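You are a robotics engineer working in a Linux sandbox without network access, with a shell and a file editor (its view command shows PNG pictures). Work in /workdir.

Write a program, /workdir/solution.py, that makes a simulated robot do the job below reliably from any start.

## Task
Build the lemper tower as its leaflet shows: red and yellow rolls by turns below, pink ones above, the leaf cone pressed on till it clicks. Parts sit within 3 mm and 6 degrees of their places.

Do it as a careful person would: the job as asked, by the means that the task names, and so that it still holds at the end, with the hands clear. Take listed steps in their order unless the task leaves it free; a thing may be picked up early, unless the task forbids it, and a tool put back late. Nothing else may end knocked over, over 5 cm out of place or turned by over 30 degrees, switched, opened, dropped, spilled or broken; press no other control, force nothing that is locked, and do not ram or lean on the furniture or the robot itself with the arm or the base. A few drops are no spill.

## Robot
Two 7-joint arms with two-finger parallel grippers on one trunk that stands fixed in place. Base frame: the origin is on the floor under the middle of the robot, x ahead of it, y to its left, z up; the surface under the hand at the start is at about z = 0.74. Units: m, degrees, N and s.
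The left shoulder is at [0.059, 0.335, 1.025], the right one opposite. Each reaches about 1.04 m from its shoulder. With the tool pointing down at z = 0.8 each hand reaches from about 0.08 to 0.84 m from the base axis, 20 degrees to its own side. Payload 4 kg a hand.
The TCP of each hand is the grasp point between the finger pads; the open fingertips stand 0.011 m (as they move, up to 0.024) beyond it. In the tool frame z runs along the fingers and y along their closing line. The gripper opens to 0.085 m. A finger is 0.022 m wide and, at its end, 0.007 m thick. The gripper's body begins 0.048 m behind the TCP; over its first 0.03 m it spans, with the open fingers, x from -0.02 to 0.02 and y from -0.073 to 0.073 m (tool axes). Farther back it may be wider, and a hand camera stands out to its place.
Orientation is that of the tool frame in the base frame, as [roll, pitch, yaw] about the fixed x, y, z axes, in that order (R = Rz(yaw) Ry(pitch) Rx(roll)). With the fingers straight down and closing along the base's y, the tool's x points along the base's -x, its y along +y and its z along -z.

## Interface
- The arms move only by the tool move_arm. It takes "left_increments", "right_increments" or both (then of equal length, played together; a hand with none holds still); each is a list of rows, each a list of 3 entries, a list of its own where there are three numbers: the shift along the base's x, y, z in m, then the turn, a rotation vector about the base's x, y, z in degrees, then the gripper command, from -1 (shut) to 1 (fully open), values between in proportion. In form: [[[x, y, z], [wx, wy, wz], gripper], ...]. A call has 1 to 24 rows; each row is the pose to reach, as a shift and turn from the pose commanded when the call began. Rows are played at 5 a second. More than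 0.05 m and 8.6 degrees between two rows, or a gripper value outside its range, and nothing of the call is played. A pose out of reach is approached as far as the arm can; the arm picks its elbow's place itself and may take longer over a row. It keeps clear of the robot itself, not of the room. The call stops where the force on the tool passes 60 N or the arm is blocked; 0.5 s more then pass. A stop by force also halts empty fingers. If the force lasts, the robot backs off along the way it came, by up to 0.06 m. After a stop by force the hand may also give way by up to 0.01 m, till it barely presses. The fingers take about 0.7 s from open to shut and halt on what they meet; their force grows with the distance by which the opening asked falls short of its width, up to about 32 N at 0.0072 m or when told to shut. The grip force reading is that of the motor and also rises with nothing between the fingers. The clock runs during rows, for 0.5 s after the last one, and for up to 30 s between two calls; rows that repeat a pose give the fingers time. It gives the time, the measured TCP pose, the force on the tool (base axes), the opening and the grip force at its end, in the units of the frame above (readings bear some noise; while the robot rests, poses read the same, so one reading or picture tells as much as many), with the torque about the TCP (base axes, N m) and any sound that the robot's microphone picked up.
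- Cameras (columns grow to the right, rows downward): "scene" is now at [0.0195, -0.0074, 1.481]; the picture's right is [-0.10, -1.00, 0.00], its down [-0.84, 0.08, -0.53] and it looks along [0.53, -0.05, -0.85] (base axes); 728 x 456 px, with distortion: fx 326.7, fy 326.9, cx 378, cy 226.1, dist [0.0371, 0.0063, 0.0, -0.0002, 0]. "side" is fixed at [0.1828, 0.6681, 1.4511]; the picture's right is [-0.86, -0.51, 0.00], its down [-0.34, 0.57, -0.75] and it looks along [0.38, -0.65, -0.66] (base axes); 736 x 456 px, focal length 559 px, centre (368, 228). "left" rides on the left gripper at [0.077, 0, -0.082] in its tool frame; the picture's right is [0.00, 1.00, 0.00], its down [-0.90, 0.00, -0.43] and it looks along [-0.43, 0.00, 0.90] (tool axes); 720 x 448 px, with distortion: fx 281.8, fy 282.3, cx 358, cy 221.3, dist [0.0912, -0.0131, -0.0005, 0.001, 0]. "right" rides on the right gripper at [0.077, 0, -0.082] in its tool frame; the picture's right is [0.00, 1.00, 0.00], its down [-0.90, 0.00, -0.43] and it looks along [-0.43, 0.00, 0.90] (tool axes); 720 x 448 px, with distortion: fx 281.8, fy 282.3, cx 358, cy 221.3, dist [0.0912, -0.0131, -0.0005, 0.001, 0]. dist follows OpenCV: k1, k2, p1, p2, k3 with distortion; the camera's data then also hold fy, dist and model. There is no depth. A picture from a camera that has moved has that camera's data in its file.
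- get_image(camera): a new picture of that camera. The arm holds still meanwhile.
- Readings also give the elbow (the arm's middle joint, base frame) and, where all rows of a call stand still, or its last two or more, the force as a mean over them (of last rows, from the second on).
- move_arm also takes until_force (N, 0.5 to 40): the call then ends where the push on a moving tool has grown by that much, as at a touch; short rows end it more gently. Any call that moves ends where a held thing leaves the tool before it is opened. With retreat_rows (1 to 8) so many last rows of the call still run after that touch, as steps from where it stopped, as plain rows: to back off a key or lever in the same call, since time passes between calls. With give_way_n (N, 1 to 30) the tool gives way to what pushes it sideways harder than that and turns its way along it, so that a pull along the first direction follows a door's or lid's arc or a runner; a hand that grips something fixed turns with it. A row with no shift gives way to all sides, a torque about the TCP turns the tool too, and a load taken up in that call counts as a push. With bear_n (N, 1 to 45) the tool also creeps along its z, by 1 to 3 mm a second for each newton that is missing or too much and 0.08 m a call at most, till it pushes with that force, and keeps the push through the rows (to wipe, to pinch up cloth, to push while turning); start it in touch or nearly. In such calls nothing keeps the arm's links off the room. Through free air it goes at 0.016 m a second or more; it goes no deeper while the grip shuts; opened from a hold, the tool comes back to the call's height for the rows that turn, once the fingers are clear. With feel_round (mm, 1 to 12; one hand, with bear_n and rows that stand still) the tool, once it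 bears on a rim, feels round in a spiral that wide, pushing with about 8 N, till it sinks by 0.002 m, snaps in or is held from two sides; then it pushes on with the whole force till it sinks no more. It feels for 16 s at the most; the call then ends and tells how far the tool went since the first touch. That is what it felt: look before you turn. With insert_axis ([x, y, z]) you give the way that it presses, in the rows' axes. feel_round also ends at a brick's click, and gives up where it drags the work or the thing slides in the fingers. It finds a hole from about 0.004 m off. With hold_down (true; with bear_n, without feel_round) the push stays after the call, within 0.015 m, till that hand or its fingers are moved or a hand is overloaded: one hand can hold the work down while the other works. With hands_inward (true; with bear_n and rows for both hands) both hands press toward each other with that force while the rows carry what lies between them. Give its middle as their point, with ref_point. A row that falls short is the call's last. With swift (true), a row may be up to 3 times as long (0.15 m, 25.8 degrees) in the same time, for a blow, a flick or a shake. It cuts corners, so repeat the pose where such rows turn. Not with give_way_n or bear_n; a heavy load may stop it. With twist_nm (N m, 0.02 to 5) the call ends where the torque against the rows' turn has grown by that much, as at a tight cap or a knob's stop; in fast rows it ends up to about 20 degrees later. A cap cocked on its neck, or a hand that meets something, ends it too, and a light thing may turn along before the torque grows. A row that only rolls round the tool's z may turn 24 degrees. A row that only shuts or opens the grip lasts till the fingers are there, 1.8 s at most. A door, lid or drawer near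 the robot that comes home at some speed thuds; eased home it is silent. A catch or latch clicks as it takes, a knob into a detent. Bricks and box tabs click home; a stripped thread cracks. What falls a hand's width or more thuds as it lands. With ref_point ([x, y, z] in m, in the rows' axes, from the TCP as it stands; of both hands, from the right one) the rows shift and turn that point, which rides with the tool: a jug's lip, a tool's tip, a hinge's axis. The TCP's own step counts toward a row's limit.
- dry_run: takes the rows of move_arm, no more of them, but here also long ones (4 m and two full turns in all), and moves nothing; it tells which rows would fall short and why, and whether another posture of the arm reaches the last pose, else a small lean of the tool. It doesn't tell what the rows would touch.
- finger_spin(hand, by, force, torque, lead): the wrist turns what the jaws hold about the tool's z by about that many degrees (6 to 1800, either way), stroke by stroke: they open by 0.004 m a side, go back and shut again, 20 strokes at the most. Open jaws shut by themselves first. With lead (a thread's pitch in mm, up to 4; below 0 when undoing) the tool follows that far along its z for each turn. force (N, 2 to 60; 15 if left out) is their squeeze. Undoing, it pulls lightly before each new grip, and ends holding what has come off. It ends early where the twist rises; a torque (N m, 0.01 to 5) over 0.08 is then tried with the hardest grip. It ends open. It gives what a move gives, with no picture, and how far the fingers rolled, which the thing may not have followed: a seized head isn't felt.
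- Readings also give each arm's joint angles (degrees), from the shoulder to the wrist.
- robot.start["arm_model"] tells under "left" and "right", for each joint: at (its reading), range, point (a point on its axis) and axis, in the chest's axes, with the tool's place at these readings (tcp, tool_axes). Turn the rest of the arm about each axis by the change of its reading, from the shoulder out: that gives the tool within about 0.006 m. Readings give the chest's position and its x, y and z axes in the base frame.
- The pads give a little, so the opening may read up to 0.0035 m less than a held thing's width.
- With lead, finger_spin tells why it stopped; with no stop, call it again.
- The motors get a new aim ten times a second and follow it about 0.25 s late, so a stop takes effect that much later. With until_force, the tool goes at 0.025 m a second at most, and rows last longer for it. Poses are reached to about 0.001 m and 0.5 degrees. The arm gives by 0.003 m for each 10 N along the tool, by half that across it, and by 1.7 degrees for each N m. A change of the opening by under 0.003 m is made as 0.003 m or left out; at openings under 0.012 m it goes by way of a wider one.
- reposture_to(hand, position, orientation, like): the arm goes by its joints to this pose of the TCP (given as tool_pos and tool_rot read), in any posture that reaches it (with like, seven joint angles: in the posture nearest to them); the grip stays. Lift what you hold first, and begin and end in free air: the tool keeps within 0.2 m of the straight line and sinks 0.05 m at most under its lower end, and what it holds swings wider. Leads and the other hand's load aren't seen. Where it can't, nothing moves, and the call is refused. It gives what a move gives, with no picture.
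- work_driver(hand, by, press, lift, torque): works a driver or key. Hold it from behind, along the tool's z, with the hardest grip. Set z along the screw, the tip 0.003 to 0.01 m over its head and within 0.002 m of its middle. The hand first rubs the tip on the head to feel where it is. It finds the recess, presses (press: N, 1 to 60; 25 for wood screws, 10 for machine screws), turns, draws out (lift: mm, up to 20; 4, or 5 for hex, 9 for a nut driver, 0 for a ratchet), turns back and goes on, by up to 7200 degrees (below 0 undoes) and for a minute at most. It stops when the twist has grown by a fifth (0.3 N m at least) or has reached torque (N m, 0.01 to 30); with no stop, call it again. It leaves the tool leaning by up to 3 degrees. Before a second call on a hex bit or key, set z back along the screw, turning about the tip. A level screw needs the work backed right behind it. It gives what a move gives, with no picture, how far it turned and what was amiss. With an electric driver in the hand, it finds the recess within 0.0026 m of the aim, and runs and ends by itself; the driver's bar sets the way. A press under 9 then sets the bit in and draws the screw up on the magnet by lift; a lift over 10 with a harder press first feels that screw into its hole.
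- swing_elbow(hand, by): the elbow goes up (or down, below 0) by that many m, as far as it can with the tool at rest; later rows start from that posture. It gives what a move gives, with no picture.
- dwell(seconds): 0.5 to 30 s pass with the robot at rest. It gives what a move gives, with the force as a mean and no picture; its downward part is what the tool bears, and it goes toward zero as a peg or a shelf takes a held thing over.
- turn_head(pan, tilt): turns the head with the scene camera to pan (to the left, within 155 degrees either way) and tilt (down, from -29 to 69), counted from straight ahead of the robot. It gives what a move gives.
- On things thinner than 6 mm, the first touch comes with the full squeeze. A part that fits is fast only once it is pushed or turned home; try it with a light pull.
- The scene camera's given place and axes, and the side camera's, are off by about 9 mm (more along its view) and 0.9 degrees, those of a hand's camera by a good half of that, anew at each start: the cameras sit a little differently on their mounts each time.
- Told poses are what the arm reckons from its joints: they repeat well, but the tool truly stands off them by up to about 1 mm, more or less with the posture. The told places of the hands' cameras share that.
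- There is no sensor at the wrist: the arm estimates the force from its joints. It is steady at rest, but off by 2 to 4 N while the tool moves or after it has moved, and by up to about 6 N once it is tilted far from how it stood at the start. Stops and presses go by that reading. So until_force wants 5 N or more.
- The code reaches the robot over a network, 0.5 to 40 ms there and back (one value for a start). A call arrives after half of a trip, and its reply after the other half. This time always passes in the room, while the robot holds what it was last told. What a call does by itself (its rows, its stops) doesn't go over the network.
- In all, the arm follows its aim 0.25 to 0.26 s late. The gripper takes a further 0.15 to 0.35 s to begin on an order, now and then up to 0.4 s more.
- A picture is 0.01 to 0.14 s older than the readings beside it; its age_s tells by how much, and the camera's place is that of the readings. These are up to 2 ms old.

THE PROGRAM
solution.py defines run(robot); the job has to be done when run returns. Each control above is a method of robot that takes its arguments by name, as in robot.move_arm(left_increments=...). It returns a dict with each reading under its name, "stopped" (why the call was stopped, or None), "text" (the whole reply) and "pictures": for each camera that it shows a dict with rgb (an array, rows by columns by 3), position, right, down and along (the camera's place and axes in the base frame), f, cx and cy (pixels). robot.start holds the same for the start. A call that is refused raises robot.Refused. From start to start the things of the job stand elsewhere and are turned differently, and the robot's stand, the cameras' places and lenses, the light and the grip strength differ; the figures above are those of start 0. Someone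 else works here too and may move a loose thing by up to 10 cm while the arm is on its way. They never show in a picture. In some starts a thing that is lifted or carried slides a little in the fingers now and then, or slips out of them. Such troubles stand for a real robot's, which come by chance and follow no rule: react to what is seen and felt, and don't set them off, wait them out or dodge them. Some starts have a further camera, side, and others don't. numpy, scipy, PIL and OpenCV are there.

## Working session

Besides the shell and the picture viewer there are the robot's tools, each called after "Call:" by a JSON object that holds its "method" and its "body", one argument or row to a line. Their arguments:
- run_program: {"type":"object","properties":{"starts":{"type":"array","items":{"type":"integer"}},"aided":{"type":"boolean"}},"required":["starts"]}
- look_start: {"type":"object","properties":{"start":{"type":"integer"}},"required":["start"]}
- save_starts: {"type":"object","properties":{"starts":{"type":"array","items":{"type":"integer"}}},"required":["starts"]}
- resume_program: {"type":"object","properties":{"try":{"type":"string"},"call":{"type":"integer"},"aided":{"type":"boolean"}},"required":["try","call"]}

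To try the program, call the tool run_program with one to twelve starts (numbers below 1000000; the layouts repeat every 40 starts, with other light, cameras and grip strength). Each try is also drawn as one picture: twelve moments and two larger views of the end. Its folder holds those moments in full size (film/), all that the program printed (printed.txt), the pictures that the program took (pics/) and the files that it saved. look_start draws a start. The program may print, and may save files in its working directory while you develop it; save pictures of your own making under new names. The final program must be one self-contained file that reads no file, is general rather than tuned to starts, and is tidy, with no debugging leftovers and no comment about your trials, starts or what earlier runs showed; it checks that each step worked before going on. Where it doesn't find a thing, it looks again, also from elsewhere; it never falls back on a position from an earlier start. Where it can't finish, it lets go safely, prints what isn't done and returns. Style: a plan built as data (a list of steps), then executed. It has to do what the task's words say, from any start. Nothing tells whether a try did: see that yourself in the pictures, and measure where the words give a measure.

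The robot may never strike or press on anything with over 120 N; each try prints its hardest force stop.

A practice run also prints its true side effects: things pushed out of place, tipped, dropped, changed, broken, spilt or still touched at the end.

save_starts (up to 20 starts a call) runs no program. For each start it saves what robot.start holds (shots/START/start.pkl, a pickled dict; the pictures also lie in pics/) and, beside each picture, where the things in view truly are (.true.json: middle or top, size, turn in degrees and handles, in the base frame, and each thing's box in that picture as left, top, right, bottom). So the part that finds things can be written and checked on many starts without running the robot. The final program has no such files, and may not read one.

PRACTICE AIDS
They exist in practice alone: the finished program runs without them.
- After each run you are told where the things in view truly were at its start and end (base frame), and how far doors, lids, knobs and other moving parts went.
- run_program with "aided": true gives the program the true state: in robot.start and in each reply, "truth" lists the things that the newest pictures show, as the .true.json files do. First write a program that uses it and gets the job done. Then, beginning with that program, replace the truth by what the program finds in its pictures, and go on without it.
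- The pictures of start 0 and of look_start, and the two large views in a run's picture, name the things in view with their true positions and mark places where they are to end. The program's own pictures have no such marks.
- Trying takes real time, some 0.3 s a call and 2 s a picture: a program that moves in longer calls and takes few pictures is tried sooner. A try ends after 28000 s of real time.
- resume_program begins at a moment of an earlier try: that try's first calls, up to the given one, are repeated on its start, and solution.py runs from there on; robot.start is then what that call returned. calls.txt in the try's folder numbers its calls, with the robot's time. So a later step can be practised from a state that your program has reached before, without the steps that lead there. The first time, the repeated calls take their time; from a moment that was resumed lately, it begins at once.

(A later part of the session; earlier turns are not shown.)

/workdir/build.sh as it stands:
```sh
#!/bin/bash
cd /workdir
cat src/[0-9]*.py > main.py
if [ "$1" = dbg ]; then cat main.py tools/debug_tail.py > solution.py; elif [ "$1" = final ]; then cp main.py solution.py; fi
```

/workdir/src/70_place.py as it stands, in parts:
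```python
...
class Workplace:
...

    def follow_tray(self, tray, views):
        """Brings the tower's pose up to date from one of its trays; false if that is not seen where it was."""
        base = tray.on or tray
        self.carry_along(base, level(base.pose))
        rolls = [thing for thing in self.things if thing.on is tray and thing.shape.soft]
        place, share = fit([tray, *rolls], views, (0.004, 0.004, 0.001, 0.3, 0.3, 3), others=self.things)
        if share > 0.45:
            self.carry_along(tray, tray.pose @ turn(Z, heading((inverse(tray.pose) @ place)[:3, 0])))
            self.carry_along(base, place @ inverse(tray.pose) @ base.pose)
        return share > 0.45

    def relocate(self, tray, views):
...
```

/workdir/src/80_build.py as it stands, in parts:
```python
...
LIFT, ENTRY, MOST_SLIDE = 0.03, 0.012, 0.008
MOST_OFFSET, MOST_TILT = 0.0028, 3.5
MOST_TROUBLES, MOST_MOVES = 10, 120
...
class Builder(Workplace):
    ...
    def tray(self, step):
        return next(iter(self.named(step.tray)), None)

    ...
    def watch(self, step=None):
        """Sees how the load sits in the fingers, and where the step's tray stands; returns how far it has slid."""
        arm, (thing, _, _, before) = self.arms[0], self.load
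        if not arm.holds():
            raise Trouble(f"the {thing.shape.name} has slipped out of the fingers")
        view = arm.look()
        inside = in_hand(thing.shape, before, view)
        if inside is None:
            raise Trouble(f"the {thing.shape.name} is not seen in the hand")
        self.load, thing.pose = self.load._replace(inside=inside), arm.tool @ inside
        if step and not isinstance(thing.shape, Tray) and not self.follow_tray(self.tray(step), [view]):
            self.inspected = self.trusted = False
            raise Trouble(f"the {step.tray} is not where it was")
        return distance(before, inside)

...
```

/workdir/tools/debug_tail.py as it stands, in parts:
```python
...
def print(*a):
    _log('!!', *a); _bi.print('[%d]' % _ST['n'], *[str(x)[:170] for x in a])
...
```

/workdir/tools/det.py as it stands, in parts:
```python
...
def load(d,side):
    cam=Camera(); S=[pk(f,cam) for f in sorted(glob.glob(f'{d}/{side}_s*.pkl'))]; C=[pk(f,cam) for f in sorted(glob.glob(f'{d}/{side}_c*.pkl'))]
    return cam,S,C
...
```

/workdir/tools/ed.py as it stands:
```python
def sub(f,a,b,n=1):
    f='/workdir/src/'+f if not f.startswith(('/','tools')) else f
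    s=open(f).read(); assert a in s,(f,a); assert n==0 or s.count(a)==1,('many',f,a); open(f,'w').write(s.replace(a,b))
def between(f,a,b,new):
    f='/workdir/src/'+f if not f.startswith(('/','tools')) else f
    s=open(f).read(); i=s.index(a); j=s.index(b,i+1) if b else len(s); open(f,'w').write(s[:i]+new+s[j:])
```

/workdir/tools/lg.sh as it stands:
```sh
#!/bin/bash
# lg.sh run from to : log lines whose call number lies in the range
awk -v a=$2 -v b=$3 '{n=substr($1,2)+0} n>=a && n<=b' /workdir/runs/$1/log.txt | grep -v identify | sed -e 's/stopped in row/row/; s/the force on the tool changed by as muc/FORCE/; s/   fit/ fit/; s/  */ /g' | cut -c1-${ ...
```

```bash
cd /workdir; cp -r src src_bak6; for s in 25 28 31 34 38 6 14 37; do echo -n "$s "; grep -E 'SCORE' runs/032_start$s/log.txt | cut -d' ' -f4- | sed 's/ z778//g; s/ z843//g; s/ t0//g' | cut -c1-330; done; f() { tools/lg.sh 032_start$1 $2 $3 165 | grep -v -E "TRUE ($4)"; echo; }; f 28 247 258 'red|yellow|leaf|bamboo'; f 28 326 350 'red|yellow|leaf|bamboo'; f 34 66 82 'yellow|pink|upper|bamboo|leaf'
```

```text
25 acer(1 z790 y-12) tier(1 y+0) r2(-0 -0 y+0) y3(+1 +0 y+0) r0(+2 -0 y+0) y5(+0 +0 y+0) r4(+1 -0 y+0) y1(+2 +0 y+0) p5(+1 +0 y+0) p3(-1 -0 y+0) p1(+1 +0 y+1) cone(0 z905 y+15)
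28 acer(1 z790 y-4) tier(1 y+0) r1(-0 +0 y-1) y2(+0 +0 y+0) r3(+0 +1 y-1) y4(+2 -1 y-1) r5(+1 -0 y-1) y0(+1 -1 y+0) p4(+1 -1 y+1) p0(+0 -1 y+0) p2(-1 +1 y+0) cone(0 z905 y+14)
31 acer(1 z790 y-1) tier(1 y+0) r2(-0 +0 y-1) y5(-1 +1 y+0) r0(+1 +0 y+0) y3(+1 -0 y+1) r4(-0 +1 y+0) y1(+2 -0 y+0) p1(+2 +1 y+0) p5(+0 +1 y-1) p3(-1 -0 y+0) cone(0 z905 y+17)
34 acer(1 z790 y-27 t180) tier(0 y+0) r2(+0 +0 y-1) y5(+0 +0 y-1) r4(+2 -1 y+0) y3(+2 -1 y+0) r0(-1 +1 y+0) y1(+2 +0 y+0) p1(+1 +0 y-2) p5(+1 -1 y+0) p3(+1 -1 y+0) cone(0 z905 y-16)
38 acer(1 z790 y+0) tier(1 y-1) r2(-0 -1 y+0) y5(+0 +0 y-1) r0(+0 +1 y+0) y1(+0 -1 y+0) r4(+0 -1 y-1) y3(-0 -1 y+0) p5(+2 +0 y-2) p3(-0 -1 y-1) p1(+0 -1 y+0) cone(0 z905 y+12)
6 acer(0 z790 y+27) tier(1 y+0) r2(-1 +1 y+1) y3(+1 -0 y+0) r4(+2 -0 y+0) y5(+0 -1 y+0) r0(+0 -0 y+0) y1(+1 +1 y+0) p1(-1 +1 y+0) p5(+1 +0 y+0) p3(+0 +2 y+0) cone(0 z905 y+15)
14 acer(1 z790 y+9) tier(1 y+0) r2(+1 -0 y-1) y3(+2 -0 y+0) r4(-0 -1 y-1) y1(+2 -2 y-1) r0(+2 -1 y-1) y5(+1 -0 y-1) p5(+3 -1 y+0) p3(-2 -0 y-1) p1(+0 -2 y-1) cone(0 z905 y+14)
37 acer(1 z790 y-11) tier(1 y+0) r2(-0 +0 y+0) y5(-0 +0 y+0) r4(+1 -0 y+0) y3(+2 +1 y+0) r0(+1 -1 y+0) y1(-0 -0 y-1) p5(+0 -1 y+0) p1(+0 -1 y+0) p3(+1 +0 y+0) cone(0 z905 y+15)
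[248 p69] fit#96 pink roll 1 v1 d[ 0.8 2.8 -0.7] r[ 0.4 -0.7 -0.4] share 0.80 
[248 p69] recognise pink roll (0.6909 0.1323 0.7659 t0.7 h90.2) merit 0.78 band 1.00
[250 p69] move {'until_force': 5} [0.691, 0.1322, 0.7815] F [1.4, -1.2, -0.2] op 0.0525 0.1 
[255 p69] set_grip op 0.0357 squeeze 1.2
[256 p69] TRUE pink party roll [0.692, 0.132, 0.789] yaw -90.0 tilt 1
[257 p70] fit#97 pink roll 1 v1 d[-0.4 -0.7 -9.1] r[ 0.1 0.4 -0.2] share 0.70 
[257 p70] fit#98 pink roll 1 v1 d[-0.3 -0.1 -0.4] r[ 0.1 0.2 -0. ] share 0.72 
[257 p70] in_hand SLID pink roll d[-0.4 0.8 9. ] r[ 0.1 -0.3 0.1] share 0.72
[257 p70] !! Trouble: the pink roll has slid in the fingers.
[258 p70] TRUE pink party roll [0.691, 0.132, 0.768] yaw -90.0 tilt 1
[258 p70] move {'until_force': 5} [0.6908, 0.1323, 0.7907] F [1.1, 0.3, -0.6] op 0.0357 1.2 

[330 p84] set_grip op 0.0351 squeeze 1.2
[331 p84] TRUE pink party roll [0.598, 0.368, 0.796] yaw 98.0 tilt 0
[332 p85] fit#117 pink roll 1 v1 d[ 1. -0.9 -1. ] r[-0. 0. -0.2] share 0.74 
[333 p85] TRUE pink party roll [0.577, 0.111, 0.898] yaw 45.0 tilt 1
[334 p85] TRUE pink party roll [0.559, -0.114, 0.927] yaw -2.0 tilt 1
[335 p86] fit#118 pink roll 1 v1 d[ 0.8 -0.7 -0.3] r[0. 0. 0.3] share 0.67 
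[335 p86] fit#119 upper tier 3 v1 d[ 1.4 -0.4 -0.2] r[0. 0. 0.3] share 0.72 
[336 p86] TRUE pink party roll [0.559, -0.114, 0.875] yaw -2.0 tilt 1
[337 p87] fit#120 pink roll 1 v1 d[ 0.1 -0. -0.2] r[0.1 0. 0.1] share 0.68 
[337 p87] fit#121 upper tier 3 v1 d[-0.5 0.2 0. ] r[-0. -0. -0.] share 0.44 
[337 p87] !! Trouble: the upper tier is not where it was.
[338 p87] TRUE pink party roll [0.578, 0.12, 0.896] yaw 47.0 tilt 1
[340 p87] TRUE pink party roll [0.598, 0.368, 0.768] yaw 98.0 tilt 0
[340 p87] move {'until_force': 5} [0.5964, 0.3682, 0.7825] F [-0.7, -0.4, -0.9] op 0.0351 1.4 
[342 p87] set_grip op 0.0525 squeeze 0.0
[343 p87] forget pink roll(0.5981 0.3684 0.7659 t0.5 h98.0)

[67 p24] set_grip op 0.0516 squeeze 0.2
[69 p25] fit#19 base 1 v1 d[ 0.1 -0.3 -1.4] r[0.1 0. 0. ] share 0.91 
[69 p25] fit#20 red roll 1 v1 d[-0.5 -0.7 0.3] r[ 0.2 0.4 -0.1] share 0.78 
[69 p25] recognise red roll (0.6399 0.1609 0.7756 t0.6 h151.1) merit 0.74 band 1.00
[69 p25] check OK red roll d[-0.7 -0. 0. ] misfit 0.24
[69 p25] choose == red roll left cost 1.4 w38 (0.610 0.444 0.782 lean 4 cam 38)->(0.532 0.095 0.794 lean 0 cam -179) 
[71 p26] fit#21 red roll 1 v1 d[ 0.2 -0.6 -1.3] r[ 0.5 1.2 -0.4] share 0.68 
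[71 p26] fit#22 red roll 1 v1 d[ 1. -0.3 -0.1] r[ 0.7 0.4 -0. ] share 0.62 
[71 p26] recognise red roll (0.6112 0.4434 0.7655 t2.4 h128.0) merit 0.67 band 1.00
[73 p26] move {'until_force': 5} [0.6102, 0.4433, 0.782] F [-0.7, 1.6, 3.4] op 0.0516 0.1 
[74 p26] move {} [0.61, 0.4431, 0.7813] F [-0.4, 2.4, 2.2] op 0.04 1.7 row 3 (left hand): the held thing left the tool; the comman 
[79 p26] set_grip op 0.0360 squeeze 1.6
[80 p26] TRUE red party roll [0.611, 0.444, 0.796] yaw 128.0 tilt 1
[81 p27] fit#23 red roll 1 v1 d[-0.4 -1. -3.4] r[-1.1 1.5 -0.4] share 0.56 
[81 p27] !! Trouble: there is no way to carry the red roll as it is held.
[82 p27] TRUE red party roll [0.611, 0.444, 0.768] yaw 128.0 tilt 1
[82 p27] move {'until_force': 5} [0.6094, 0.4427, 0.7841] F [0.9, -0.4, 1.8] op 0.0355 1.4 
```

View /workdir/runs/032_start28/film.png

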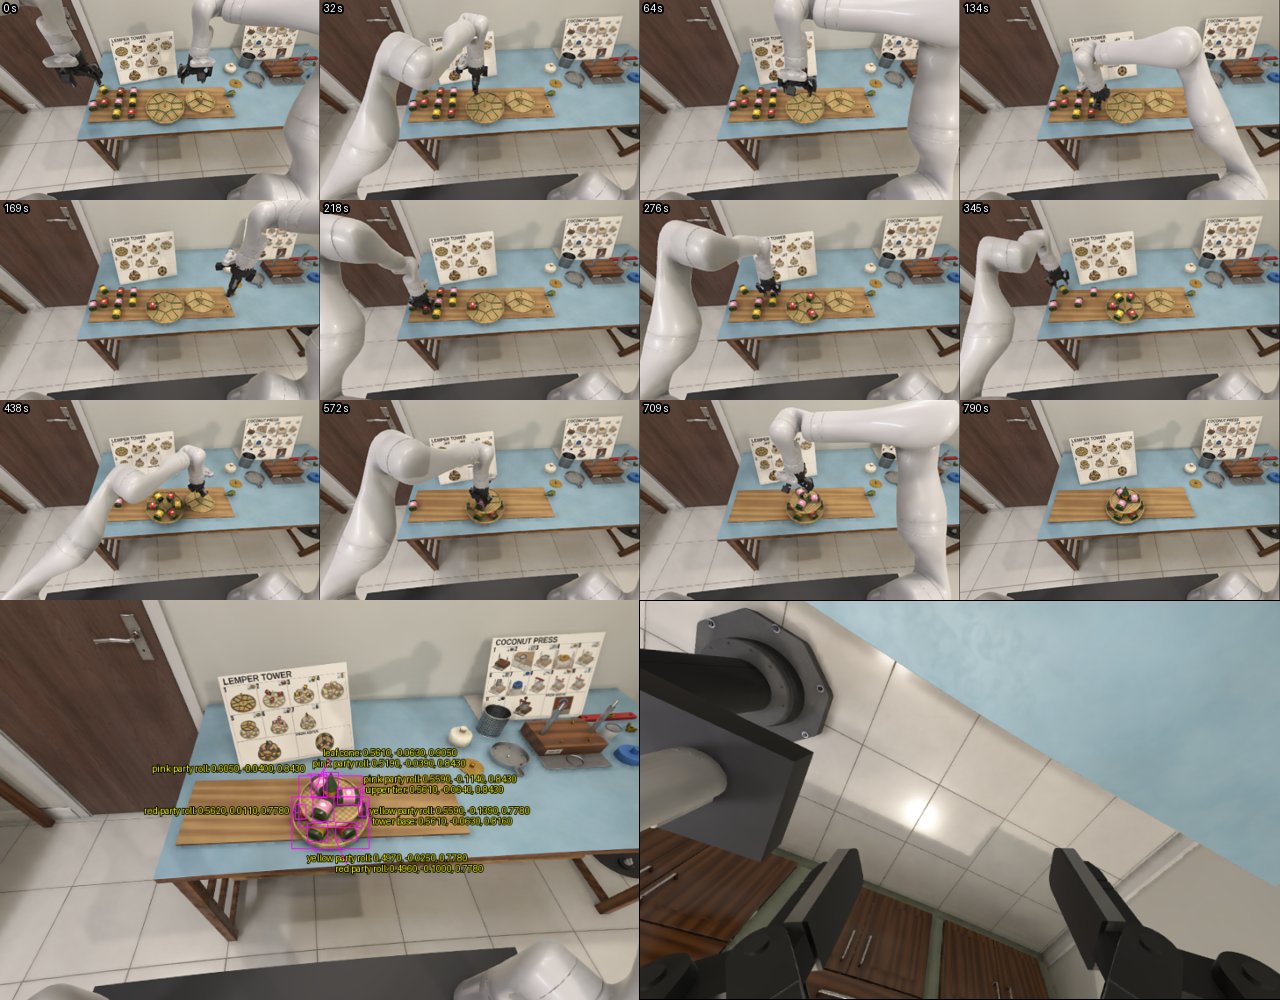

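```bash
cd /workdir; cat > tools/bias.py <<'E'
import pickle,numpy as np,glob,sys,re
rows={'base':[],'upper tier':[]}
for d in sorted(sum((glob.glob('runs/%s_start*'%r) for r in sys.argv[1:]),[])):
    st,rec,views,fits,m=pickle.load(open(d+'/rec.pkl','rb'))
    T=rec[-1][2].get('truth')
    if not T: continue
    T=T['things'] if isinstance(T,dict) else T
    last={}
    for i,f in enumerate(fits):
        n=f['things'][0][0]
        if n in rows and len(f['views'])==3 and len(f['things'])==(7 if n=='base' else 4): last[n]=i
    for n,i in last.items():
        P=fits[i]['result'][0]; per=60 if n=='base' else 120
        tt=[t for t in T if t['name']==('tower base' if n=='base' else n)][0]
        seen=[]
        for f in fits[i+1:i+25]:
            if f['views']!=fits[i]['views']: break
            Q=f['result'][0]
            if 'roll' not in f['things'][0][0] or any(np.linalg.norm(Q[:3,3]-s)<.02 for s in seen): continue
            seen.append(Q[:3,3])
            l=np.linalg.inv(P)@Q; a=np.degrees(np.arctan2(l[1,3],l[0,3])); k=np.radians(round(a/per)*per); u=np.array([np.cos(k),np.sin(k)])
            t=min((t for t in T if 'roll' in t['name']),key=lambda t:np.linalg.norm(np.array(t['centre'])-Q[:3,3]))
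            w=P[:2,:2]@u
            rows[n].append((1000*l[:2,3]@u,1000*l[:2,3]@(-u[1],u[0]),1000*np.linalg.norm(np.array(t['centre'][:2])-tt['centre'][:2]),w[0],w[1]))
for n,r in rows.items():
    r=np.array(r); print(n,len(r),'seen r %.2f+-%.2f tang %.2f+-%.2f true r %.2f+-%.2f  diff %.2f+-%.2f'%(r[:,0].mean(),r[:,0].std(),r[:,1].mean(),r[:,1].std(),r[:,2].mean(),r[:,2].std(),(r[:,2]-r[:,0]).mean(),(r[:,2]-r[:,0]).std()))
    A=np.c_[np.ones(len(r)),r[:,3:5]]
    print('  radial fit',np.linalg.lstsq(A,r[:,0],rcond=None)[0].round(2),'tang fit',np.linalg.lstsq(A,r[:,1],rcond=None)[0].round(2),'worst seen',np.sort(np.hypot(r[:,0]-r[:,0].mean(),r[:,1]))[-4:].round(1))
E
python3 tools/bias.py 031 032; f() { tools/lg.sh 032_start$1 $2 $3 165 | grep -v -E "TRUE ($4)"; echo; }; f 38 238 250 'red|yellow|leaf|bamboo'; f 6 280 292 'red|yellow|leaf|bamboo'; grep -E 'TRUE tower base|!!|forget' runs/032_start14/log.txt | cut -c1-140
```

```text
base 72 seen r 73.81+-0.68 tang 0.08+-0.36 true r 74.89+-0.75  diff 1.08+-0.42
  radial fit [7.381e+01 2.000e-02 3.000e-01] tang fit [ 0.08  0.18 -0.1 ] worst seen [1.5 1.6 1.7 1.8]
upper tier 36 seen r 49.08+-0.68 tang -0.20+-0.71 true r 49.91+-0.87  diff 0.83+-0.48
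  radial fit [49.08  0.33 -0.37] tang fit [-0.2   0.49  0.16] worst seen [1.4 1.6 2.2 2.4]
[239 p66] move {'until_force': 5} [0.5359, -0.1762, 0.7924] F [0.8, -0.9, -0.9] op 0.0392 0.0 
[241 p66] set_grip op 0.0248 squeeze 42.9
[242 p66] TRUE upper tier [0.536, -0.176, 0.803] yaw -92.0 tilt 0
[243 p67] fit#98 upper tier 1 v1 d[-0.6 -1.2 -1.9] r[ 0.2 0.6 -0.1] share 0.71 
[244 p67] TRUE upper tier [0.535, -0.176, 0.773] yaw -92.0 tilt 0
[244 p67] move {} [0.535, -0.1599, 0.8711] F [0.6, -2.7, -1.7] op 0.0 31.8 row 4 (left hand): the held thing left the tool; the comman 
[247 p67] set_grip op 0.0000 squeeze 31.5
[247 p67] !! Trouble: the left arm was stopped: row 4 (left hand): the held thing left the tool; the commanded pose is now the measured one.
[249 p67] set_grip op 0.0389 squeeze 0.1
[250 p67] forget upper tier(0.5343 -0.1614 0.8254 t0.6 h117.5)

[280 p75] move {'until_force': 5} [0.5558, 0.3756, 0.7809] F [1.4, 0.4, 1.3] op 0.0524 0.1 
[285 p75] set_grip op 0.0348 squeeze 1.6
[286 p75] move {} [0.5562, 0.3755, 0.8118] F [0.6, -0.2, 1.1] op 0.0345 0.2 row 6 (left hand): the held thing left the tool; the comman 
[289 p75] set_grip op 0.0345 squeeze 0.1
[289 p75] !! Trouble: the left arm was stopped: row 6 (left hand): the held thing left the tool; the commanded pose is now the measured one.
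[292 p75] set_grip op 0.0345 squeeze 0.1

[1 p0] TRUE tower base [0.51, -0.091, 0.816] yaw -92.0 tilt 0
[13 p5] TRUE tower base [0.51, -0.06, 0.816] yaw -91.0 tilt 0
[365 p98] !! The tower is built.
```

```bash
cd /workdir; for d in runs/031_start* runs/032_start*; do grep -E "bear_n" $d/log.txt | awk '{match($0,/bear_n.: [0-9]+/); s=s " " substr($0,RSTART+9,RLENGTH-9) ($0 ~ /feel_round/ ? "f" : "") ($0 ~ /snap|click/ ? "*" : "")} END {printf "%s |", s}'; done; echo; cat > /tmp/e3.py <<'E'
import sys; sys.path.insert(0,'tools')
from ed import *
B,P='80_build.py','70_place.py'
sub(B,"MOST_OFFSET, MOST_TILT = 0.0028, 3.5","MOST_OFFSET, MOST_TILT = 0.0025, 3.5")
sub(B,"not self.follow_tray(self.tray(step), [view]):","not self.follow_tray(self.tray(step), [view], 0.37):")
sub(P,"def follow_tray(self, tray, views):","def follow_tray(self, tray, views, least=0.45):")
sub(P,"        return share > 0.45\n","        return share > least\n")
E
python3 /tmp/e3.py && ./build.sh dbg
```

```text
 10 14 18* | 10 14 18 22* | 8f 10* | 10 14* | 10* | 10* | 10 14 18 22* | 10* | 10 14 18 22* | 10* | 10 14* | 10 14* |
```

Call:
{"method": "run_program", "body": {
  "starts": [41,45,48,49,50,51,52,53,55,56],
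  "aided": true
}}

```text
start 41: the program ran to its end; ended at 666 s after 355 calls; force stops 0; side effects: none; picture: runs/033_start41/film.png
truly, at the start (base frame, m): tower base middle [0.453, 0.111, 0.816], turned -91.0 degrees; bamboo spacer middle [0.601, -0.313, 0.752], turned 87.0 degrees; upper tier middle [0.448, -0.129, 0.773], turned -91.0 degrees; red party roll middle [0.347, 0.28, 0.766], turned -61.0 degrees; yellow party roll middle [0.338, 0.373, 0.766], turned 123.0 degrees; red party roll middle [0.459, 0.466, 0.766], turned -89.0 degrees; yellow party roll middle [0.545, 0.499, 0.766], turned -84.0 degrees; red party roll middle [0.554, 0.375, 0.766], turned -128.0 degrees; yellow party roll middle [0.456, 0.296, 0.766], turned -89.0 degrees; pink party roll middle [0.356, 0.518, 0.766], turned -46.0 degrees; pink party roll middle [0.436, 0.377, 0.766], turned 54.0 degrees; pink party roll middle [0.549, 0.286, 0.766], turned 17.0 degrees; leaf cone middle [0.474, -0.268, 0.762], turned 165.0 degrees; tower parts board middle [0.453, 0.111, 0.744], turned -91.0 degrees; tower leaflet middle [0.716, 0.29, 0.873], turned -94.0 degrees
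truly, at the end (base frame, m): tower base middle [0.453, 0.111, 0.816], turned -91.0 degrees; bamboo spacer middle [0.453, 0.11, 0.79], turned -146.0 degrees; upper tier middle [0.452, 0.111, 0.843], turned 29.0 degrees; red party roll middle [0.491, 0.175, 0.778], turned -31.0 degrees; yellow party roll middle [0.415, 0.048, 0.778], turned -31.0 degrees; red party roll middle [0.378, 0.113, 0.778], turned 88.0 degrees; yellow party roll middle [0.416, 0.177, 0.778], turned 28.0 degrees; red party roll middle [0.489, 0.045, 0.778], turned -151.0 degrees; yellow party roll middle [0.528, 0.11, 0.778], turned -91.0 degrees; pink party roll middle [0.426, 0.067, 0.843], turned -31.0 degrees; pink party roll middle [0.428, 0.153, 0.843], turned 29.0 degrees; pink party roll middle [0.503, 0.11, 0.843], turned 90.0 degrees; leaf cone middle [0.453, 0.111, 0.905], turned 75.0 degrees
[354] The tower is built.
pics 95 real 929s

start 45: the program ran to its end; ended at 768 s after 415 calls; force stops 0; side effects: none; picture: runs/033_start45/film.png
truly, at the start (base frame, m): tower base middle [0.575, 0.101, 0.816], turned -89.0 degrees; bamboo spacer middle [0.426, -0.334, 0.752], turned 99.0 degrees; upper tier middle [0.58, -0.139, 0.773], turned -89.0 degrees; red party roll middle [0.463, 0.292, 0.766], turned -26.0 degrees; yellow party roll middle [0.487, 0.369, 0.766], turned -93.0 degrees; red party roll middle [0.592, 0.51, 0.766], turned -123.0 degrees; yellow party roll middle [0.687, 0.517, 0.766], turned 5.0 degrees; red party roll middle [0.654, 0.386, 0.766], turned 74.0 degrees; yellow party roll middle [0.571, 0.286, 0.766], turned -87.0 degrees; pink party roll middle [0.435, 0.548, 0.757], turned -92.0 degrees; pink party roll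 middle [0.57, 0.371, 0.766], turned -93.0 degrees; pink party roll middle [0.655, 0.278, 0.766], turned 59.0 degrees; leaf cone middle [0.688, -0.282, 0.762], turned -58.0 degrees; tower parts board middle [0.575, 0.101, 0.744], turned -89.0 degrees
truly, at the end (base frame, m): tower base middle [0.575, 0.101, 0.816], turned -89.0 degrees; bamboo spacer middle [0.576, 0.1, 0.79], turned 126.0 degrees; upper tier middle [0.575, 0.101, 0.843], turned 32.0 degrees; red party roll middle [0.5, 0.099, 0.778], turned 91.0 degrees; yellow party roll middle [0.651, 0.102, 0.778], turned -89.0 degrees; red party roll middle [0.614, 0.037, 0.778], turned -149.0 degrees; yellow party roll middle [0.538, 0.035, 0.778], turned -29.0 degrees; red party roll middle [0.611, 0.166, 0.778], turned 151.0 degrees; yellow party roll middle [0.536, 0.166, 0.778], turned 31.0 degrees; pink party roll middle [0.551, 0.057, 0.843], turned 152.0 degrees; pink party roll middle [0.55, 0.143, 0.843], turned -148.0 degrees; pink party roll middle [0.625, 0.102, 0.843], turned 91.0 degrees; leaf cone middle [0.575, 0.101, 0.905], turned 167.0 degrees
[315] Trouble: the pink roll does not lie where it was put.
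[414] The tower is built.
pics 107 real 1057s

start 48: the program ran to its end; ended at 733 s after 399 calls; force stops 0; side effects: none; picture: runs/033_start48/film.png
truly, at the start (base frame, m): tower base middle [0.555, 0.069, 0.816], turned -91.0 degrees; bamboo spacer middle [0.715, -0.11, 0.752], turned 81.0 degrees; upper tier middle [0.552, -0.171, 0.773], turned -91.0 degrees; red party roll middle [0.425, 0.248, 0.764], turned 42.0 degrees; yellow party roll middle [0.465, 0.329, 0.766], turned -4.0 degrees; red party roll middle [0.576, 0.408, 0.766], turned 6.0 degrees; yellow party roll middle [0.613, 0.496, 0.766], turned -50.0 degrees; red party roll middle [0.641, 0.338, 0.766], turned -95.0 degrees; yellow party roll middle [0.557, 0.254, 0.766], turned -89.0 degrees; pink party roll middle [0.487, 0.457, 0.766], turned 7.0 degrees; pink party roll middle [0.558, 0.339, 0.766], turned -95.0 degrees; pink party roll middle [0.64, 0.253, 0.766], turned -89.0 degrees; leaf cone middle [0.61, -0.421, 0.753], turned 30.0 degrees; tower parts board middle [0.555, 0.069, 0.744], turned -91.0 degrees
truly, at the end (base frame, m): tower base middle [0.555, 0.069, 0.816], turned -91.0 degrees; bamboo spacer middle [0.556, 0.069, 0.79], turned 107.0 degrees; upper tier middle [0.554, 0.069, 0.843], turned 29.0 degrees; red party roll middle [0.593, 0.133, 0.778], turned 149.0 degrees; yellow party roll middle [0.517, 0.005, 0.778], turned -31.0 degrees; red party roll middle [0.48, 0.07, 0.778], turned -91.0 degrees; yellow party roll middle [0.631, 0.068, 0.778], turned -91.0 degrees; red party roll middle [0.592, 0.004, 0.778], turned -151.0 degrees; yellow party roll middle [0.518, 0.136, 0.778], turned 30.0 degrees; pink party roll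 middle [0.529, 0.025, 0.843], turned -30.0 degrees; pink party roll middle [0.604, 0.068, 0.843], turned -91.0 degrees; pink party roll middle [0.531, 0.112, 0.843], turned -152.0 degrees; leaf cone middle [0.555, 0.069, 0.905], turned 15.0 degrees
[398] The tower is built.
pics 106 real 1012s

start 49: the program ran to its end; ended at 1996 s after 1119 calls; force stops 0; side effects: none; picture: runs/033_start49/film.png
truly, at the start (base frame, m): tower base middle [0.567, -0.003, 0.816], turned -93.0 degrees; bamboo spacer middle [0.704, -0.404, 0.752], turned -93.0 degrees; upper tier middle [0.685, -0.242, 0.772], turned 82.0 degrees; red party roll middle [0.495, 0.187, 0.766], turned -90.0 degrees; yellow party roll middle [0.5, 0.272, 0.766], turned -97.0 degrees; red party roll middle [0.588, 0.352, 0.766], turned -91.0 degrees; yellow party roll middle [0.671, 0.347, 0.766], turned -90.0 degrees; red party roll middle [0.666, 0.262, 0.766], turned -97.0 degrees; yellow party roll middle [0.578, 0.182, 0.766], turned -91.0 degrees; pink party roll middle [0.507, 0.42, 0.766], turned -16.0 degrees; pink party roll middle [0.581, 0.29, 0.766], turned 90.0 degrees; pink party roll middle [0.661, 0.177, 0.766], turned -91.0 degrees; leaf cone middle [0.551, -0.423, 0.762], turned -98.0 degrees; tower parts board middle [0.567, -0.003, 0.744], turned -93.0 degrees
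truly, at the end (base frame, m): tower base middle [0.566, -0.003, 0.816], turned -93.0 degrees; bamboo spacer middle [0.566, -0.002, 0.79], turned -106.0 degrees; upper tier middle [0.566, -0.003, 0.843], turned -93.0 degrees; red party roll middle [0.607, 0.06, 0.778], turned -33.0 degrees; yellow party roll middle [0.525, -0.066, 0.778], turned 146.0 degrees; red party roll middle [0.6, -0.07, 0.778], turned -153.0 degrees; yellow party roll middle [0.641, -0.007, 0.778], turned -94.0 degrees; red party roll middle [0.492, 0.002, 0.778], turned 86.0 degrees; yellow party roll middle [0.532, 0.065, 0.778], turned 27.0 degrees; pink party roll middle [0.615, -0.007, 0.843], turned -94.0 degrees; pink party roll middle [0.538, -0.046, 0.843], turned -35.0 degrees; pink party roll middle [0.544, 0.041, 0.843], turned -154.0 degrees; leaf cone middle [0.642, -0.781, 0.753], turned -156.0 degrees
[484] Trouble: the right arm was stopped: stopped in row 13 (right hand): the held thing left the tool; the commanded pose is now the measured one.
[731] Trouble: the right arm was stopped: stopped in row 4 (right hand): the held thing left the tool; the commanded pose is now the measured one.
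[980] Trouble: the right arm was stopped: stopped in row 9 (right hand): the held thing left the tool; the commanded pose is now the measured one.
[1096] Trouble: the right arm was stopped: stopped in row 11 (right hand): the held thing left the tool; the commanded pose is now the measured one.
[1107] Trouble: there is no way to bring the cone to its place.
[1109] Trouble: there is no way to bring the cone to its place.
[1111] Trouble: there is no way to bring the cone to its place.
[1113] Trouble: there is no way to bring the cone to its place.
[1115] Trouble: there is no way to bring the cone to its place.
[1117] Trouble: there is no way to bring the cone to its place.
[1118] Not done: cone on the upper tier.
pics 308 real 2269s

start 50: the program ran to its end; ended at 817 s after 444 calls; force stops 0; side effects: none; picture: runs/033_start50/film.png
truly, at the start (base frame, m): tower base middle [0.465, 0.105, 0.816], turned -90.0 degrees; bamboo spacer middle [0.492, -0.293, 0.778], turned -23.0 degrees; upper tier middle [0.465, -0.135, 0.773], turned -90.0 degrees; red party roll middle [0.382, 0.29, 0.766], turned -87.0 degrees; yellow party roll middle [0.328, 0.376, 0.763], turned 49.0 degrees; red party roll middle [0.465, 0.46, 0.766], turned -88.0 degrees; yellow party roll middle [0.563, 0.494, 0.766], turned 131.0 degrees; red party roll middle [0.548, 0.385, 0.766], turned -31.0 degrees; yellow party roll middle [0.465, 0.29, 0.766], turned -88.0 degrees; pink party roll middle [0.43, 0.518, 0.766], turned 87.0 degrees; pink party roll middle [0.465, 0.375, 0.766], turned -94.0 degrees; pink party roll middle [0.577, 0.287, 0.766], turned -90.0 degrees; leaf cone middle [0.566, -0.28, 0.762], turned -79.0 degrees; tower parts board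 middle [0.465, 0.105, 0.744], turned -90.0 degrees
truly, at the end (base frame, m): tower base middle [0.465, 0.105, 0.816], turned -90.0 degrees; bamboo spacer middle [0.466, 0.105, 0.79], turned -147.0 degrees; upper tier middle [0.464, 0.105, 0.843], turned 30.0 degrees; red party roll middle [0.502, 0.17, 0.778], turned -30.0 degrees; yellow party roll middle [0.428, 0.04, 0.778], turned -30.0 degrees; red party roll middle [0.502, 0.041, 0.778], turned -150.0 degrees; yellow party roll middle [0.427, 0.17, 0.778], turned -150.0 degrees; red party roll middle [0.39, 0.105, 0.778], turned 90.0 degrees; yellow party roll middle [0.539, 0.105, 0.778], turned -90.0 degrees; pink party roll middle [0.439, 0.147, 0.843], turned 30.0 degrees; pink party roll middle [0.439, 0.062, 0.843], turned 151.0 degrees; pink party roll middle [0.514, 0.106, 0.843], turned -91.0 degrees; leaf cone middle [0.465, 0.105, 0.905], turned -74.0 degrees
[87] Trouble: the left arm was stopped: stopped in row 6 (left hand): the held thing left the tool; the commanded pose is now the measured one.
[242] Trouble: the spacer does not go down the pole.
[275] Trouble: the spacer does not go down the pole.
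[443] The tower is built.
pics 106 real 1113s

start 51: the program ran to its end; ended at 683 s after 357 calls; force stops 0; side effects: none; picture: runs/033_start51/film.png
truly, at the start (base frame, m): tower base middle [0.462, -0.014, 0.816], turned -88.0 degrees; bamboo spacer middle [0.591, -0.387, 0.778], turned 148.0 degrees; upper tier middle [0.408, -0.327, 0.773], turned -177.0 degrees; red party roll middle [0.368, 0.188, 0.766], turned -115.0 degrees; yellow party roll middle [0.343, 0.293, 0.766], turned -13.0 degrees; red party roll middle [0.448, 0.341, 0.766], turned -86.0 degrees; yellow party roll middle [0.564, 0.412, 0.766], turned -8.0 degrees; red party roll middle [0.534, 0.259, 0.766], turned -92.0 degrees; yellow party roll middle [0.454, 0.171, 0.766], turned -86.0 degrees; pink party roll middle [0.38, 0.412, 0.766], turned -71.0 degrees; pink party roll middle [0.451, 0.256, 0.766], turned -92.0 degrees; pink party roll middle [0.56, 0.188, 0.766], turned 75.0 degrees; leaf cone middle [0.537, -0.391, 0.786], turned 92.0 degrees; tower parts board middle [0.462, -0.014, 0.744], turned -88.0 degrees; tower leaflet middle [0.801, 0.113, 0.873], turned -100.0 degrees
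truly, at the end (base frame, m): tower base middle [0.462, -0.014, 0.816], turned -88.0 degrees; bamboo spacer middle [0.462, -0.014, 0.79], turned -179.0 degrees; upper tier middle [0.461, -0.014, 0.843], turned -88.0 degrees; red party roll middle [0.497, 0.052, 0.778], turned -28.0 degrees; yellow party roll middle [0.428, -0.08, 0.778], turned 152.0 degrees; red party roll middle [0.502, -0.077, 0.778], turned -148.0 degrees; yellow party roll middle [0.537, -0.011, 0.778], turned -88.0 degrees; red party roll middle [0.388, -0.017, 0.778], turned -88.0 degrees; yellow party roll middle [0.421, 0.05, 0.778], turned 32.0 degrees; pink party roll middle [0.438, -0.058, 0.843], turned 151.0 degrees; pink party roll middle [0.512, -0.013, 0.843], turned -88.0 degrees; pink party roll middle [0.433, 0.028, 0.843], turned -149.0 degrees; leaf cone middle [0.462, -0.014, 0.905], turned -153.0 degrees; drip pan middle [0.619, -0.685, 0.75], turned -90.0 degrees
[356] The tower is built.
pics 94 real 953s

start 52: the program ran to its end; ended at 752 s after 412 calls; force stops 0; side effects: none; picture: runs/033_start52/film.png
truly, at the start (base frame, m): tower base middle [0.458, -0.044, 0.816], turned -90.0 degrees; bamboo spacer middle [0.626, -0.196, 0.752], turned -90.0 degrees; upper tier middle [0.397, -0.288, 0.773], turned -164.0 degrees; red party roll middle [0.337, 0.145, 0.766], turned 170.0 degrees; yellow party roll middle [0.359, 0.232, 0.766], turned -90.0 degrees; red party roll middle [0.482, 0.308, 0.766], turned -100.0 degrees; yellow party roll middle [0.569, 0.363, 0.766], turned 122.0 degrees; red party roll middle [0.549, 0.21, 0.766], turned -20.0 degrees; yellow party roll middle [0.436, 0.141, 0.766], turned -146.0 degrees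; pink party roll middle [0.376, 0.348, 0.766], turned 120.0 degrees; pink party roll middle [0.459, 0.226, 0.766], turned -94.0 degrees; pink party roll middle [0.542, 0.141, 0.766], turned -88.0 degrees; leaf cone middle [0.452, -0.526, 0.753], turned -10.0 degrees; tower parts board middle [0.458, -0.044, 0.744], turned -90.0 degrees; tower leaflet middle [0.793, 0.049, 0.873], turned -97.0 degrees
truly, at the end (base frame, m): tower base middle [0.458, -0.044, 0.816], turned -90.0 degrees; bamboo spacer middle [0.459, -0.045, 0.79], turned -102.0 degrees; upper tier middle [0.459, -0.045, 0.843], turned -90.0 degrees; red party roll middle [0.496, 0.02, 0.778], turned 149.0 degrees; yellow party roll middle [0.422, 0.021, 0.778], turned 29.0 degrees; red party roll middle [0.495, -0.108, 0.778], turned -150.0 degrees; yellow party roll middle [0.533, -0.045, 0.778], turned 90.0 degrees; red party roll middle [0.384, -0.044, 0.778], turned -91.0 degrees; yellow party roll middle [0.422, -0.109, 0.778], turned 150.0 degrees; pink party roll middle [0.509, -0.045, 0.843], turned -90.0 degrees; pink party roll middle [0.433, -0.088, 0.843], turned 149.0 degrees; pink party roll middle [0.435, -0.003, 0.843], turned -150.0 degrees; leaf cone middle [0.458, -0.044, 0.905], turned 105.0 degrees; sieve disc middle [0.595, -0.585, 0.75], turned -90.0 degrees; drip pan middle [0.619, -0.735, 0.75], turned -90.0 degrees
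[411] The tower is built.
pics 110 real 1065s

start 53: the program ran to its end; ended at 736 s after 385 calls; force stops 0; side effects: none; picture: runs/033_start53/film.png
truly, at the start (base frame, m): tower base middle [0.537, -0.003, 0.816], turned -90.0 degrees; bamboo spacer middle [0.545, -0.431, 0.778], turned 28.0 degrees; upper tier middle [0.447, -0.262, 0.773], turned -14.0 degrees; red party roll middle [0.426, 0.205, 0.766], turned 141.0 degrees; yellow party roll middle [0.452, 0.31, 0.766], turned -118.0 degrees; red party roll middle [0.535, 0.352, 0.766], turned -88.0 degrees; yellow party roll middle [0.636, 0.436, 0.765], turned 174.0 degrees; red party roll middle [0.627, 0.324, 0.766], turned -28.0 degrees; yellow party roll middle [0.518, 0.173, 0.766], turned -174.0 degrees; pink party roll middle [0.391, 0.449, 0.759], turned -64.0 degrees; pink party roll middle [0.536, 0.267, 0.766], turned -94.0 degrees; pink party roll middle [0.609, 0.189, 0.766], turned 22.0 degrees; leaf cone middle [0.612, -0.416, 0.762], turned 179.0 degrees; tower parts board middle [0.537, -0.003, 0.744], turned -90.0 degrees
truly, at the end (base frame, m): tower base middle [0.537, -0.003, 0.816], turned -90.0 degrees; bamboo spacer middle [0.537, -0.002, 0.79], turned 118.0 degrees; upper tier middle [0.537, -0.003, 0.843], turned 150.0 degrees; red party roll middle [0.574, 0.062, 0.778], turned 150.0 degrees; yellow party roll middle [0.499, 0.062, 0.778], turned 31.0 degrees; red party roll middle [0.463, -0.003, 0.778], turned 90.0 degrees; yellow party roll middle [0.5, -0.068, 0.778], turned 150.0 degrees; red party roll middle [0.575, -0.067, 0.778], turned -151.0 degrees; yellow party roll middle [0.613, -0.003, 0.778], turned -90.0 degrees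; pink party roll middle [0.511, -0.046, 0.843], turned 149.0 degrees; pink party roll middle [0.512, 0.04, 0.843], turned -151.0 degrees; pink party roll middle [0.588, -0.004, 0.843], turned 90.0 degrees; leaf cone middle [0.537, -0.003, 0.905], turned -47.0 degrees
[384] The tower is built.
pics 104 real 1006s

start 55: the program ran to its end; ended at 1860 s after 1018 calls; force stops 0; side effects: lt roll1 broken; picture: runs/033_start55/film.png
truly, at the start (base frame, m): tower base middle [0.52, 0.109, 0.816], turned -90.0 degrees; bamboo spacer middle [0.455, -0.301, 0.778], turned 56.0 degrees; upper tier middle [0.416, -0.137, 0.773], turned 12.0 degrees; red party roll middle [0.355, 0.27, 0.759], turned 33.0 degrees; yellow party roll middle [0.335, 0.37, 0.757], turned 1.0 degrees; red party roll middle [0.503, 0.519, 0.766], turned 2.0 degrees; yellow party roll middle [0.635, 0.525, 0.766], turned 45.0 degrees; red party roll middle [0.585, 0.448, 0.766], turned -75.0 degrees; yellow party roll middle [0.521, 0.294, 0.766], turned -88.0 degrees; pink party roll middle [0.439, 0.464, 0.766], turned -87.0 degrees; pink party roll middle [0.521, 0.379, 0.766], turned -94.0 degrees; pink party roll middle [0.615, 0.308, 0.766], turned 177.0 degrees; leaf cone middle [0.62, -0.383, 0.753], turned 159.0 degrees; tower parts board middle [0.52, 0.109, 0.744], turned -90.0 degrees
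truly, at the end (base frame, m): tower base middle [0.52, 0.109, 0.816], turned -90.0 degrees; bamboo spacer middle [0.521, 0.109, 0.79], turned -31.0 degrees; upper tier middle [0.521, 0.108, 0.843], turned 30.0 degrees; red party roll middle [0.557, 0.044, 0.778], turned 29.0 degrees; yellow party roll middle [0.481, 0.042, 0.778], turned 150.0 degrees; red party roll middle [0.558, 0.173, 0.778], turned 150.0 degrees; yellow party roll middle [0.482, 0.175, 0.778], turned -150.0 degrees; red party roll middle [0.445, 0.109, 0.778], turned 89.0 degrees; yellow party roll middle [0.595, 0.109, 0.778], turned -90.0 degrees; pink party roll middle [0.571, 0.107, 0.843], turned -90.0 degrees; pink party roll middle [0.497, 0.151, 0.843], turned -151.0 degrees; pink party roll middle [0.495, 0.065, 0.843], turned 150.0 degrees; leaf cone middle [0.52, 0.109, 0.905], turned 134.0 degrees
[637] Trouble: the yellow roll does not lie where it was put.
[841] Trouble: the fingers did not get hold of the pink roll.
[907] Trouble: the left arm was stopped: stopped in row 6 (left hand): the held thing left the tool; the commanded pose is now the measured one.
[1017] The tower is built.
pics 241 real 2323s

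start 56: the program ran to its end; ended at 816 s after 426 calls; force stops 0; side effects: none; picture: runs/033_start56/film.png
truly, at the start (base frame, m): tower base middle [0.408, 0.017, 0.816], turned -87.0 degrees; bamboo spacer middle [0.423, -0.393, 0.778], turned -118.0 degrees; upper tier middle [0.419, -0.223, 0.773], turned -87.0 degrees; red party roll middle [0.317, 0.198, 0.766], turned -84.0 degrees; yellow party roll middle [0.285, 0.259, 0.766], turned -99.0 degrees; red party roll middle [0.392, 0.372, 0.766], turned -85.0 degrees; yellow party roll middle [0.481, 0.448, 0.766], turned 11.0 degrees; red party roll middle [0.479, 0.291, 0.766], turned -91.0 degrees; yellow party roll middle [0.4, 0.202, 0.766], turned -85.0 degrees; pink party roll middle [0.3, 0.413, 0.766], turned -113.0 degrees; pink party roll middle [0.396, 0.287, 0.766], turned -91.0 degrees; pink party roll middle [0.5, 0.223, 0.766], turned 64.0 degrees; leaf cone middle [0.518, -0.377, 0.762], turned -23.0 degrees; tower parts board middle [0.408, 0.017, 0.744], turned -87.0 degrees; tower leaflet middle [0.673, 0.154, 0.873], turned -90.0 degrees
truly, at the end (base frame, m): tower base middle [0.408, 0.017, 0.816], turned -87.0 degrees; bamboo spacer middle [0.407, 0.018, 0.79], turned -83.0 degrees; upper tier middle [0.408, 0.017, 0.843], turned -87.0 degrees; red party roll middle [0.442, 0.084, 0.778], turned -27.0 degrees; yellow party roll middle [0.373, -0.048, 0.778], turned 153.0 degrees; red party roll middle [0.448, -0.045, 0.778], turned -147.0 degrees; yellow party roll middle [0.483, 0.021, 0.778], turned 93.0 degrees; red party roll middle [0.333, 0.014, 0.778], turned -88.0 degrees; yellow party roll middle [0.367, 0.082, 0.778], turned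 33.0 degrees; pink party roll middle [0.459, 0.019, 0.843], turned 94.0 degrees; pink party roll middle [0.38, 0.061, 0.843], turned 34.0 degrees; pink party roll middle [0.386, -0.026, 0.843], turned 153.0 degrees; leaf cone middle [0.408, 0.017, 0.905], turned -41.0 degrees; drip pan middle [0.569, -0.685, 0.75], turned -90.0 degrees; sieve disc middle [0.545, -0.535, 0.75], turned -90.0 degrees
[235] Trouble: the right arm was stopped: stopped in row 6 (right hand): the held thing left the tool; the commanded pose is now the measured one.
[292] Trouble: the pink roll does not lie where it was put.
[425] The tower is built.
pics 110 real 1085s
```

```bash
cd /workdir; grep -E '!!|choose|forget' runs/033_start49/log.txt | awk '{n=substr($1,2)+0} n>300' | cut -c1-150 | sed 's/choose == //' | head -42
```

```text
[306 p80] pink roll left cost 1.7 w38 (0.581 0.289 0.782 lean 1 cam 1)->(0.538 -0.043 0.859 lean 0 cam -124) 
[328 p85] cone right cost 17.2 w40 (0.565 -0.407 0.781 lean 2 cam 41)->(0.570 -0.236 0.782 lean 3 cam -30) STAGE tilt 108
[348 p90] cone right cost 15.2 w40 (0.569 -0.235 0.782 lean 4 cam -30)->(0.535 -0.508 0.773 lean 3 cam -90) STAGE tilt 108
[366 p95] cone right cost 15.3 w40 (0.536 -0.506 0.772 lean 4 cam -91)->(0.570 -0.579 0.773 lean 3 cam 30) STAGE tilt 108
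[385 p100] cone right cost 15.3 w40 (0.568 -0.580 0.772 lean 4 cam 30)->(0.555 -0.643 0.773 lean 3 cam -90) STAGE tilt 108
[404 p105] cone right cost 15.2 w40 (0.556 -0.642 0.772 lean 4 cam -91)->(0.535 -0.508 0.773 lean 3 cam -90) STAGE tilt 108
[431 p114] cone right cost 15.2 w40 (0.535 -0.505 0.772 lean 2 cam -90)->(0.570 -0.584 0.773 lean 3 cam 30) STAGE tilt 108
[434 p115] forget cone(0.5354 -0.5176 0.7641 t107.0 h-89.6)
[442 p118] cone right cost 15.2 w40 (0.535 -0.504 0.772 lean 0 cam 91)->(0.570 -0.584 0.773 lean 3 cam -150) STAGE tilt 108
[461 p123] cone right cost 15.2 w40 (0.569 -0.584 0.772 lean 4 cam 30)->(0.555 -0.643 0.773 lean 3 cam -90) STAGE tilt 108
[464 p124] forget cone(0.5803 -0.5773 0.7644 t108.5 h-150.1)
[472 p127] cone right cost 15.2 w40 (0.568 -0.585 0.772 lean 1 cam -150)->(0.555 -0.643 0.773 lean 3 cam 90) STAGE tilt 108
[484 p129] !! Trouble: the right arm was stopped: stopped in row 13 (right hand): the held thing left the tool; the commanded pose is now the measured
[487 p129] forget cone(0.5669 -0.5849 0.8384 t101.7 h-103.3)
[495 p132] cone right cost 15.2 w40 (0.556 -0.669 0.773 lean 2 cam 110)->(0.535 -0.508 0.773 lean 3 cam -90) STAGE tilt 108
[500 p133] forget cone(0.5519 -0.6567 0.7651 t107.3 h109.9)
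[508 p136] cone right cost 15.2 w40 (0.557 -0.670 0.773 lean 3 cam -70)->(0.535 -0.508 0.773 lean 3 cam 90) STAGE tilt 108
[527 p141] cone right cost 15.2 w40 (0.535 -0.508 0.772 lean 4 cam -89)->(0.550 -0.513 0.773 lean 3 cam -90) STAGE tilt 108
[546 p146] cone right cost 15.2 w40 (0.551 -0.512 0.772 lean 4 cam -91)->(0.570 -0.579 0.773 lean 3 cam 30) STAGE tilt 108
[573 p155] cone right cost 15.2 w40 (0.570 -0.577 0.772 lean 1 cam 29)->(0.555 -0.643 0.773 lean 3 cam -90) STAGE tilt 108
[576 p156] forget cone(0.5807 -0.5714 0.7639 t105.8 h28.7)
[584 p159] cone right cost 15.2 w40 (0.569 -0.577 0.773 lean 2 cam -151)->(0.555 -0.643 0.773 lean 3 cam 90) STAGE tilt 108
[603 p164] cone right cost 15.2 w40 (0.556 -0.642 0.772 lean 4 cam -89)->(0.535 -0.508 0.773 lean 3 cam -90) STAGE tilt 108
[622 p169] cone right cost 15.2 w40 (0.536 -0.508 0.772 lean 2 cam -91)->(0.570 -0.579 0.773 lean 3 cam 30) STAGE tilt 108
[641 p174] cone right cost 15.2 w40 (0.568 -0.579 0.772 lean 4 cam 29)->(0.555 -0.643 0.773 lean 3 cam -90) STAGE tilt 108
[665 p181] cone right cost 15.2 w40 (0.556 -0.643 0.772 lean 3 cam -91)->(0.535 -0.508 0.773 lean 3 cam -90) STAGE tilt 108
[689 p188] cone right cost 15.2 w40 (0.536 -0.508 0.772 lean 3 cam -92)->(0.570 -0.579 0.773 lean 3 cam 30) STAGE tilt 108
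[714 p195] cone right cost 15.2 w40 (0.569 -0.577 0.772 lean 1 cam 29)->(0.555 -0.643 0.773 lean 3 cam -90) STAGE tilt 108
[731 p198] !! Trouble: the right arm was stopped: stopped in row 4 (right hand): the held thing left the tool; the commanded pose is now the measured 
[734 p198] forget cone(0.5547 -0.6562 0.7957 t108.7 h-89.9)
[742 p201] cone right cost 15.2 w40 (0.545 -0.719 0.773 lean 2 cam 68)->(0.550 -0.523 0.773 lean 3 cam -90) STAGE tilt 108
[744 p202] forget cone(0.5497 -0.7068 0.7643 t106.6 h68.0)
[751 p205] cone right cost 15.2 w40 (0.546 -0.720 0.772 lean 1 cam -112)->(0.550 -0.523 0.773 lean 3 cam 90) STAGE tilt 108
[770 p210] cone right cost 15.2 w40 (0.549 -0.523 0.772 lean 3 cam -90)->(0.570 -0.574 0.773 lean 3 cam 30) STAGE tilt 108
[773 p211] forget cone(0.5492 -0.5359 0.7644 t108.5 h89.9)
[781 p214] cone right cost 15.2 w40 (0.548 -0.522 0.772 lean 1 cam 89)->(0.570 -0.574 0.773 lean 3 cam -150) STAGE tilt 108
[800 p219] cone right cost 15.2 w40 (0.570 -0.574 0.772 lean 3 cam 30)->(0.555 -0.643 0.773 lean 3 cam -90) STAGE tilt 108
[820 p224] cone right cost 15.2 w40 (0.555 -0.642 0.772 lean 4 cam -91)->(0.535 -0.508 0.773 lean 3 cam -90) STAGE tilt 108
[843 p231] cone right cost 15.2 w40 (0.536 -0.508 0.772 lean 3 cam -92)->(0.570 -0.579 0.773 lean 3 cam 30) STAGE tilt 108
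[863 p236] cone right cost 15.2 w40 (0.569 -0.579 0.772 lean 4 cam 29)->(0.555 -0.643 0.773 lean 3 cam -90) STAGE tilt 108
[882 p241] cone right cost 15.2 w40 (0.555 -0.642 0.772 lean 4 cam -91)->(0.535 -0.508 0.773 lean 3 cam -90) STAGE tilt 108
[904 p248] cone right cost 15.2 w40 (0.535 -0.508 0.772 lean 1 cam -91)->(0.550 -0.513 0.773 lean 3 cam -90) STAGE tilt 108
```

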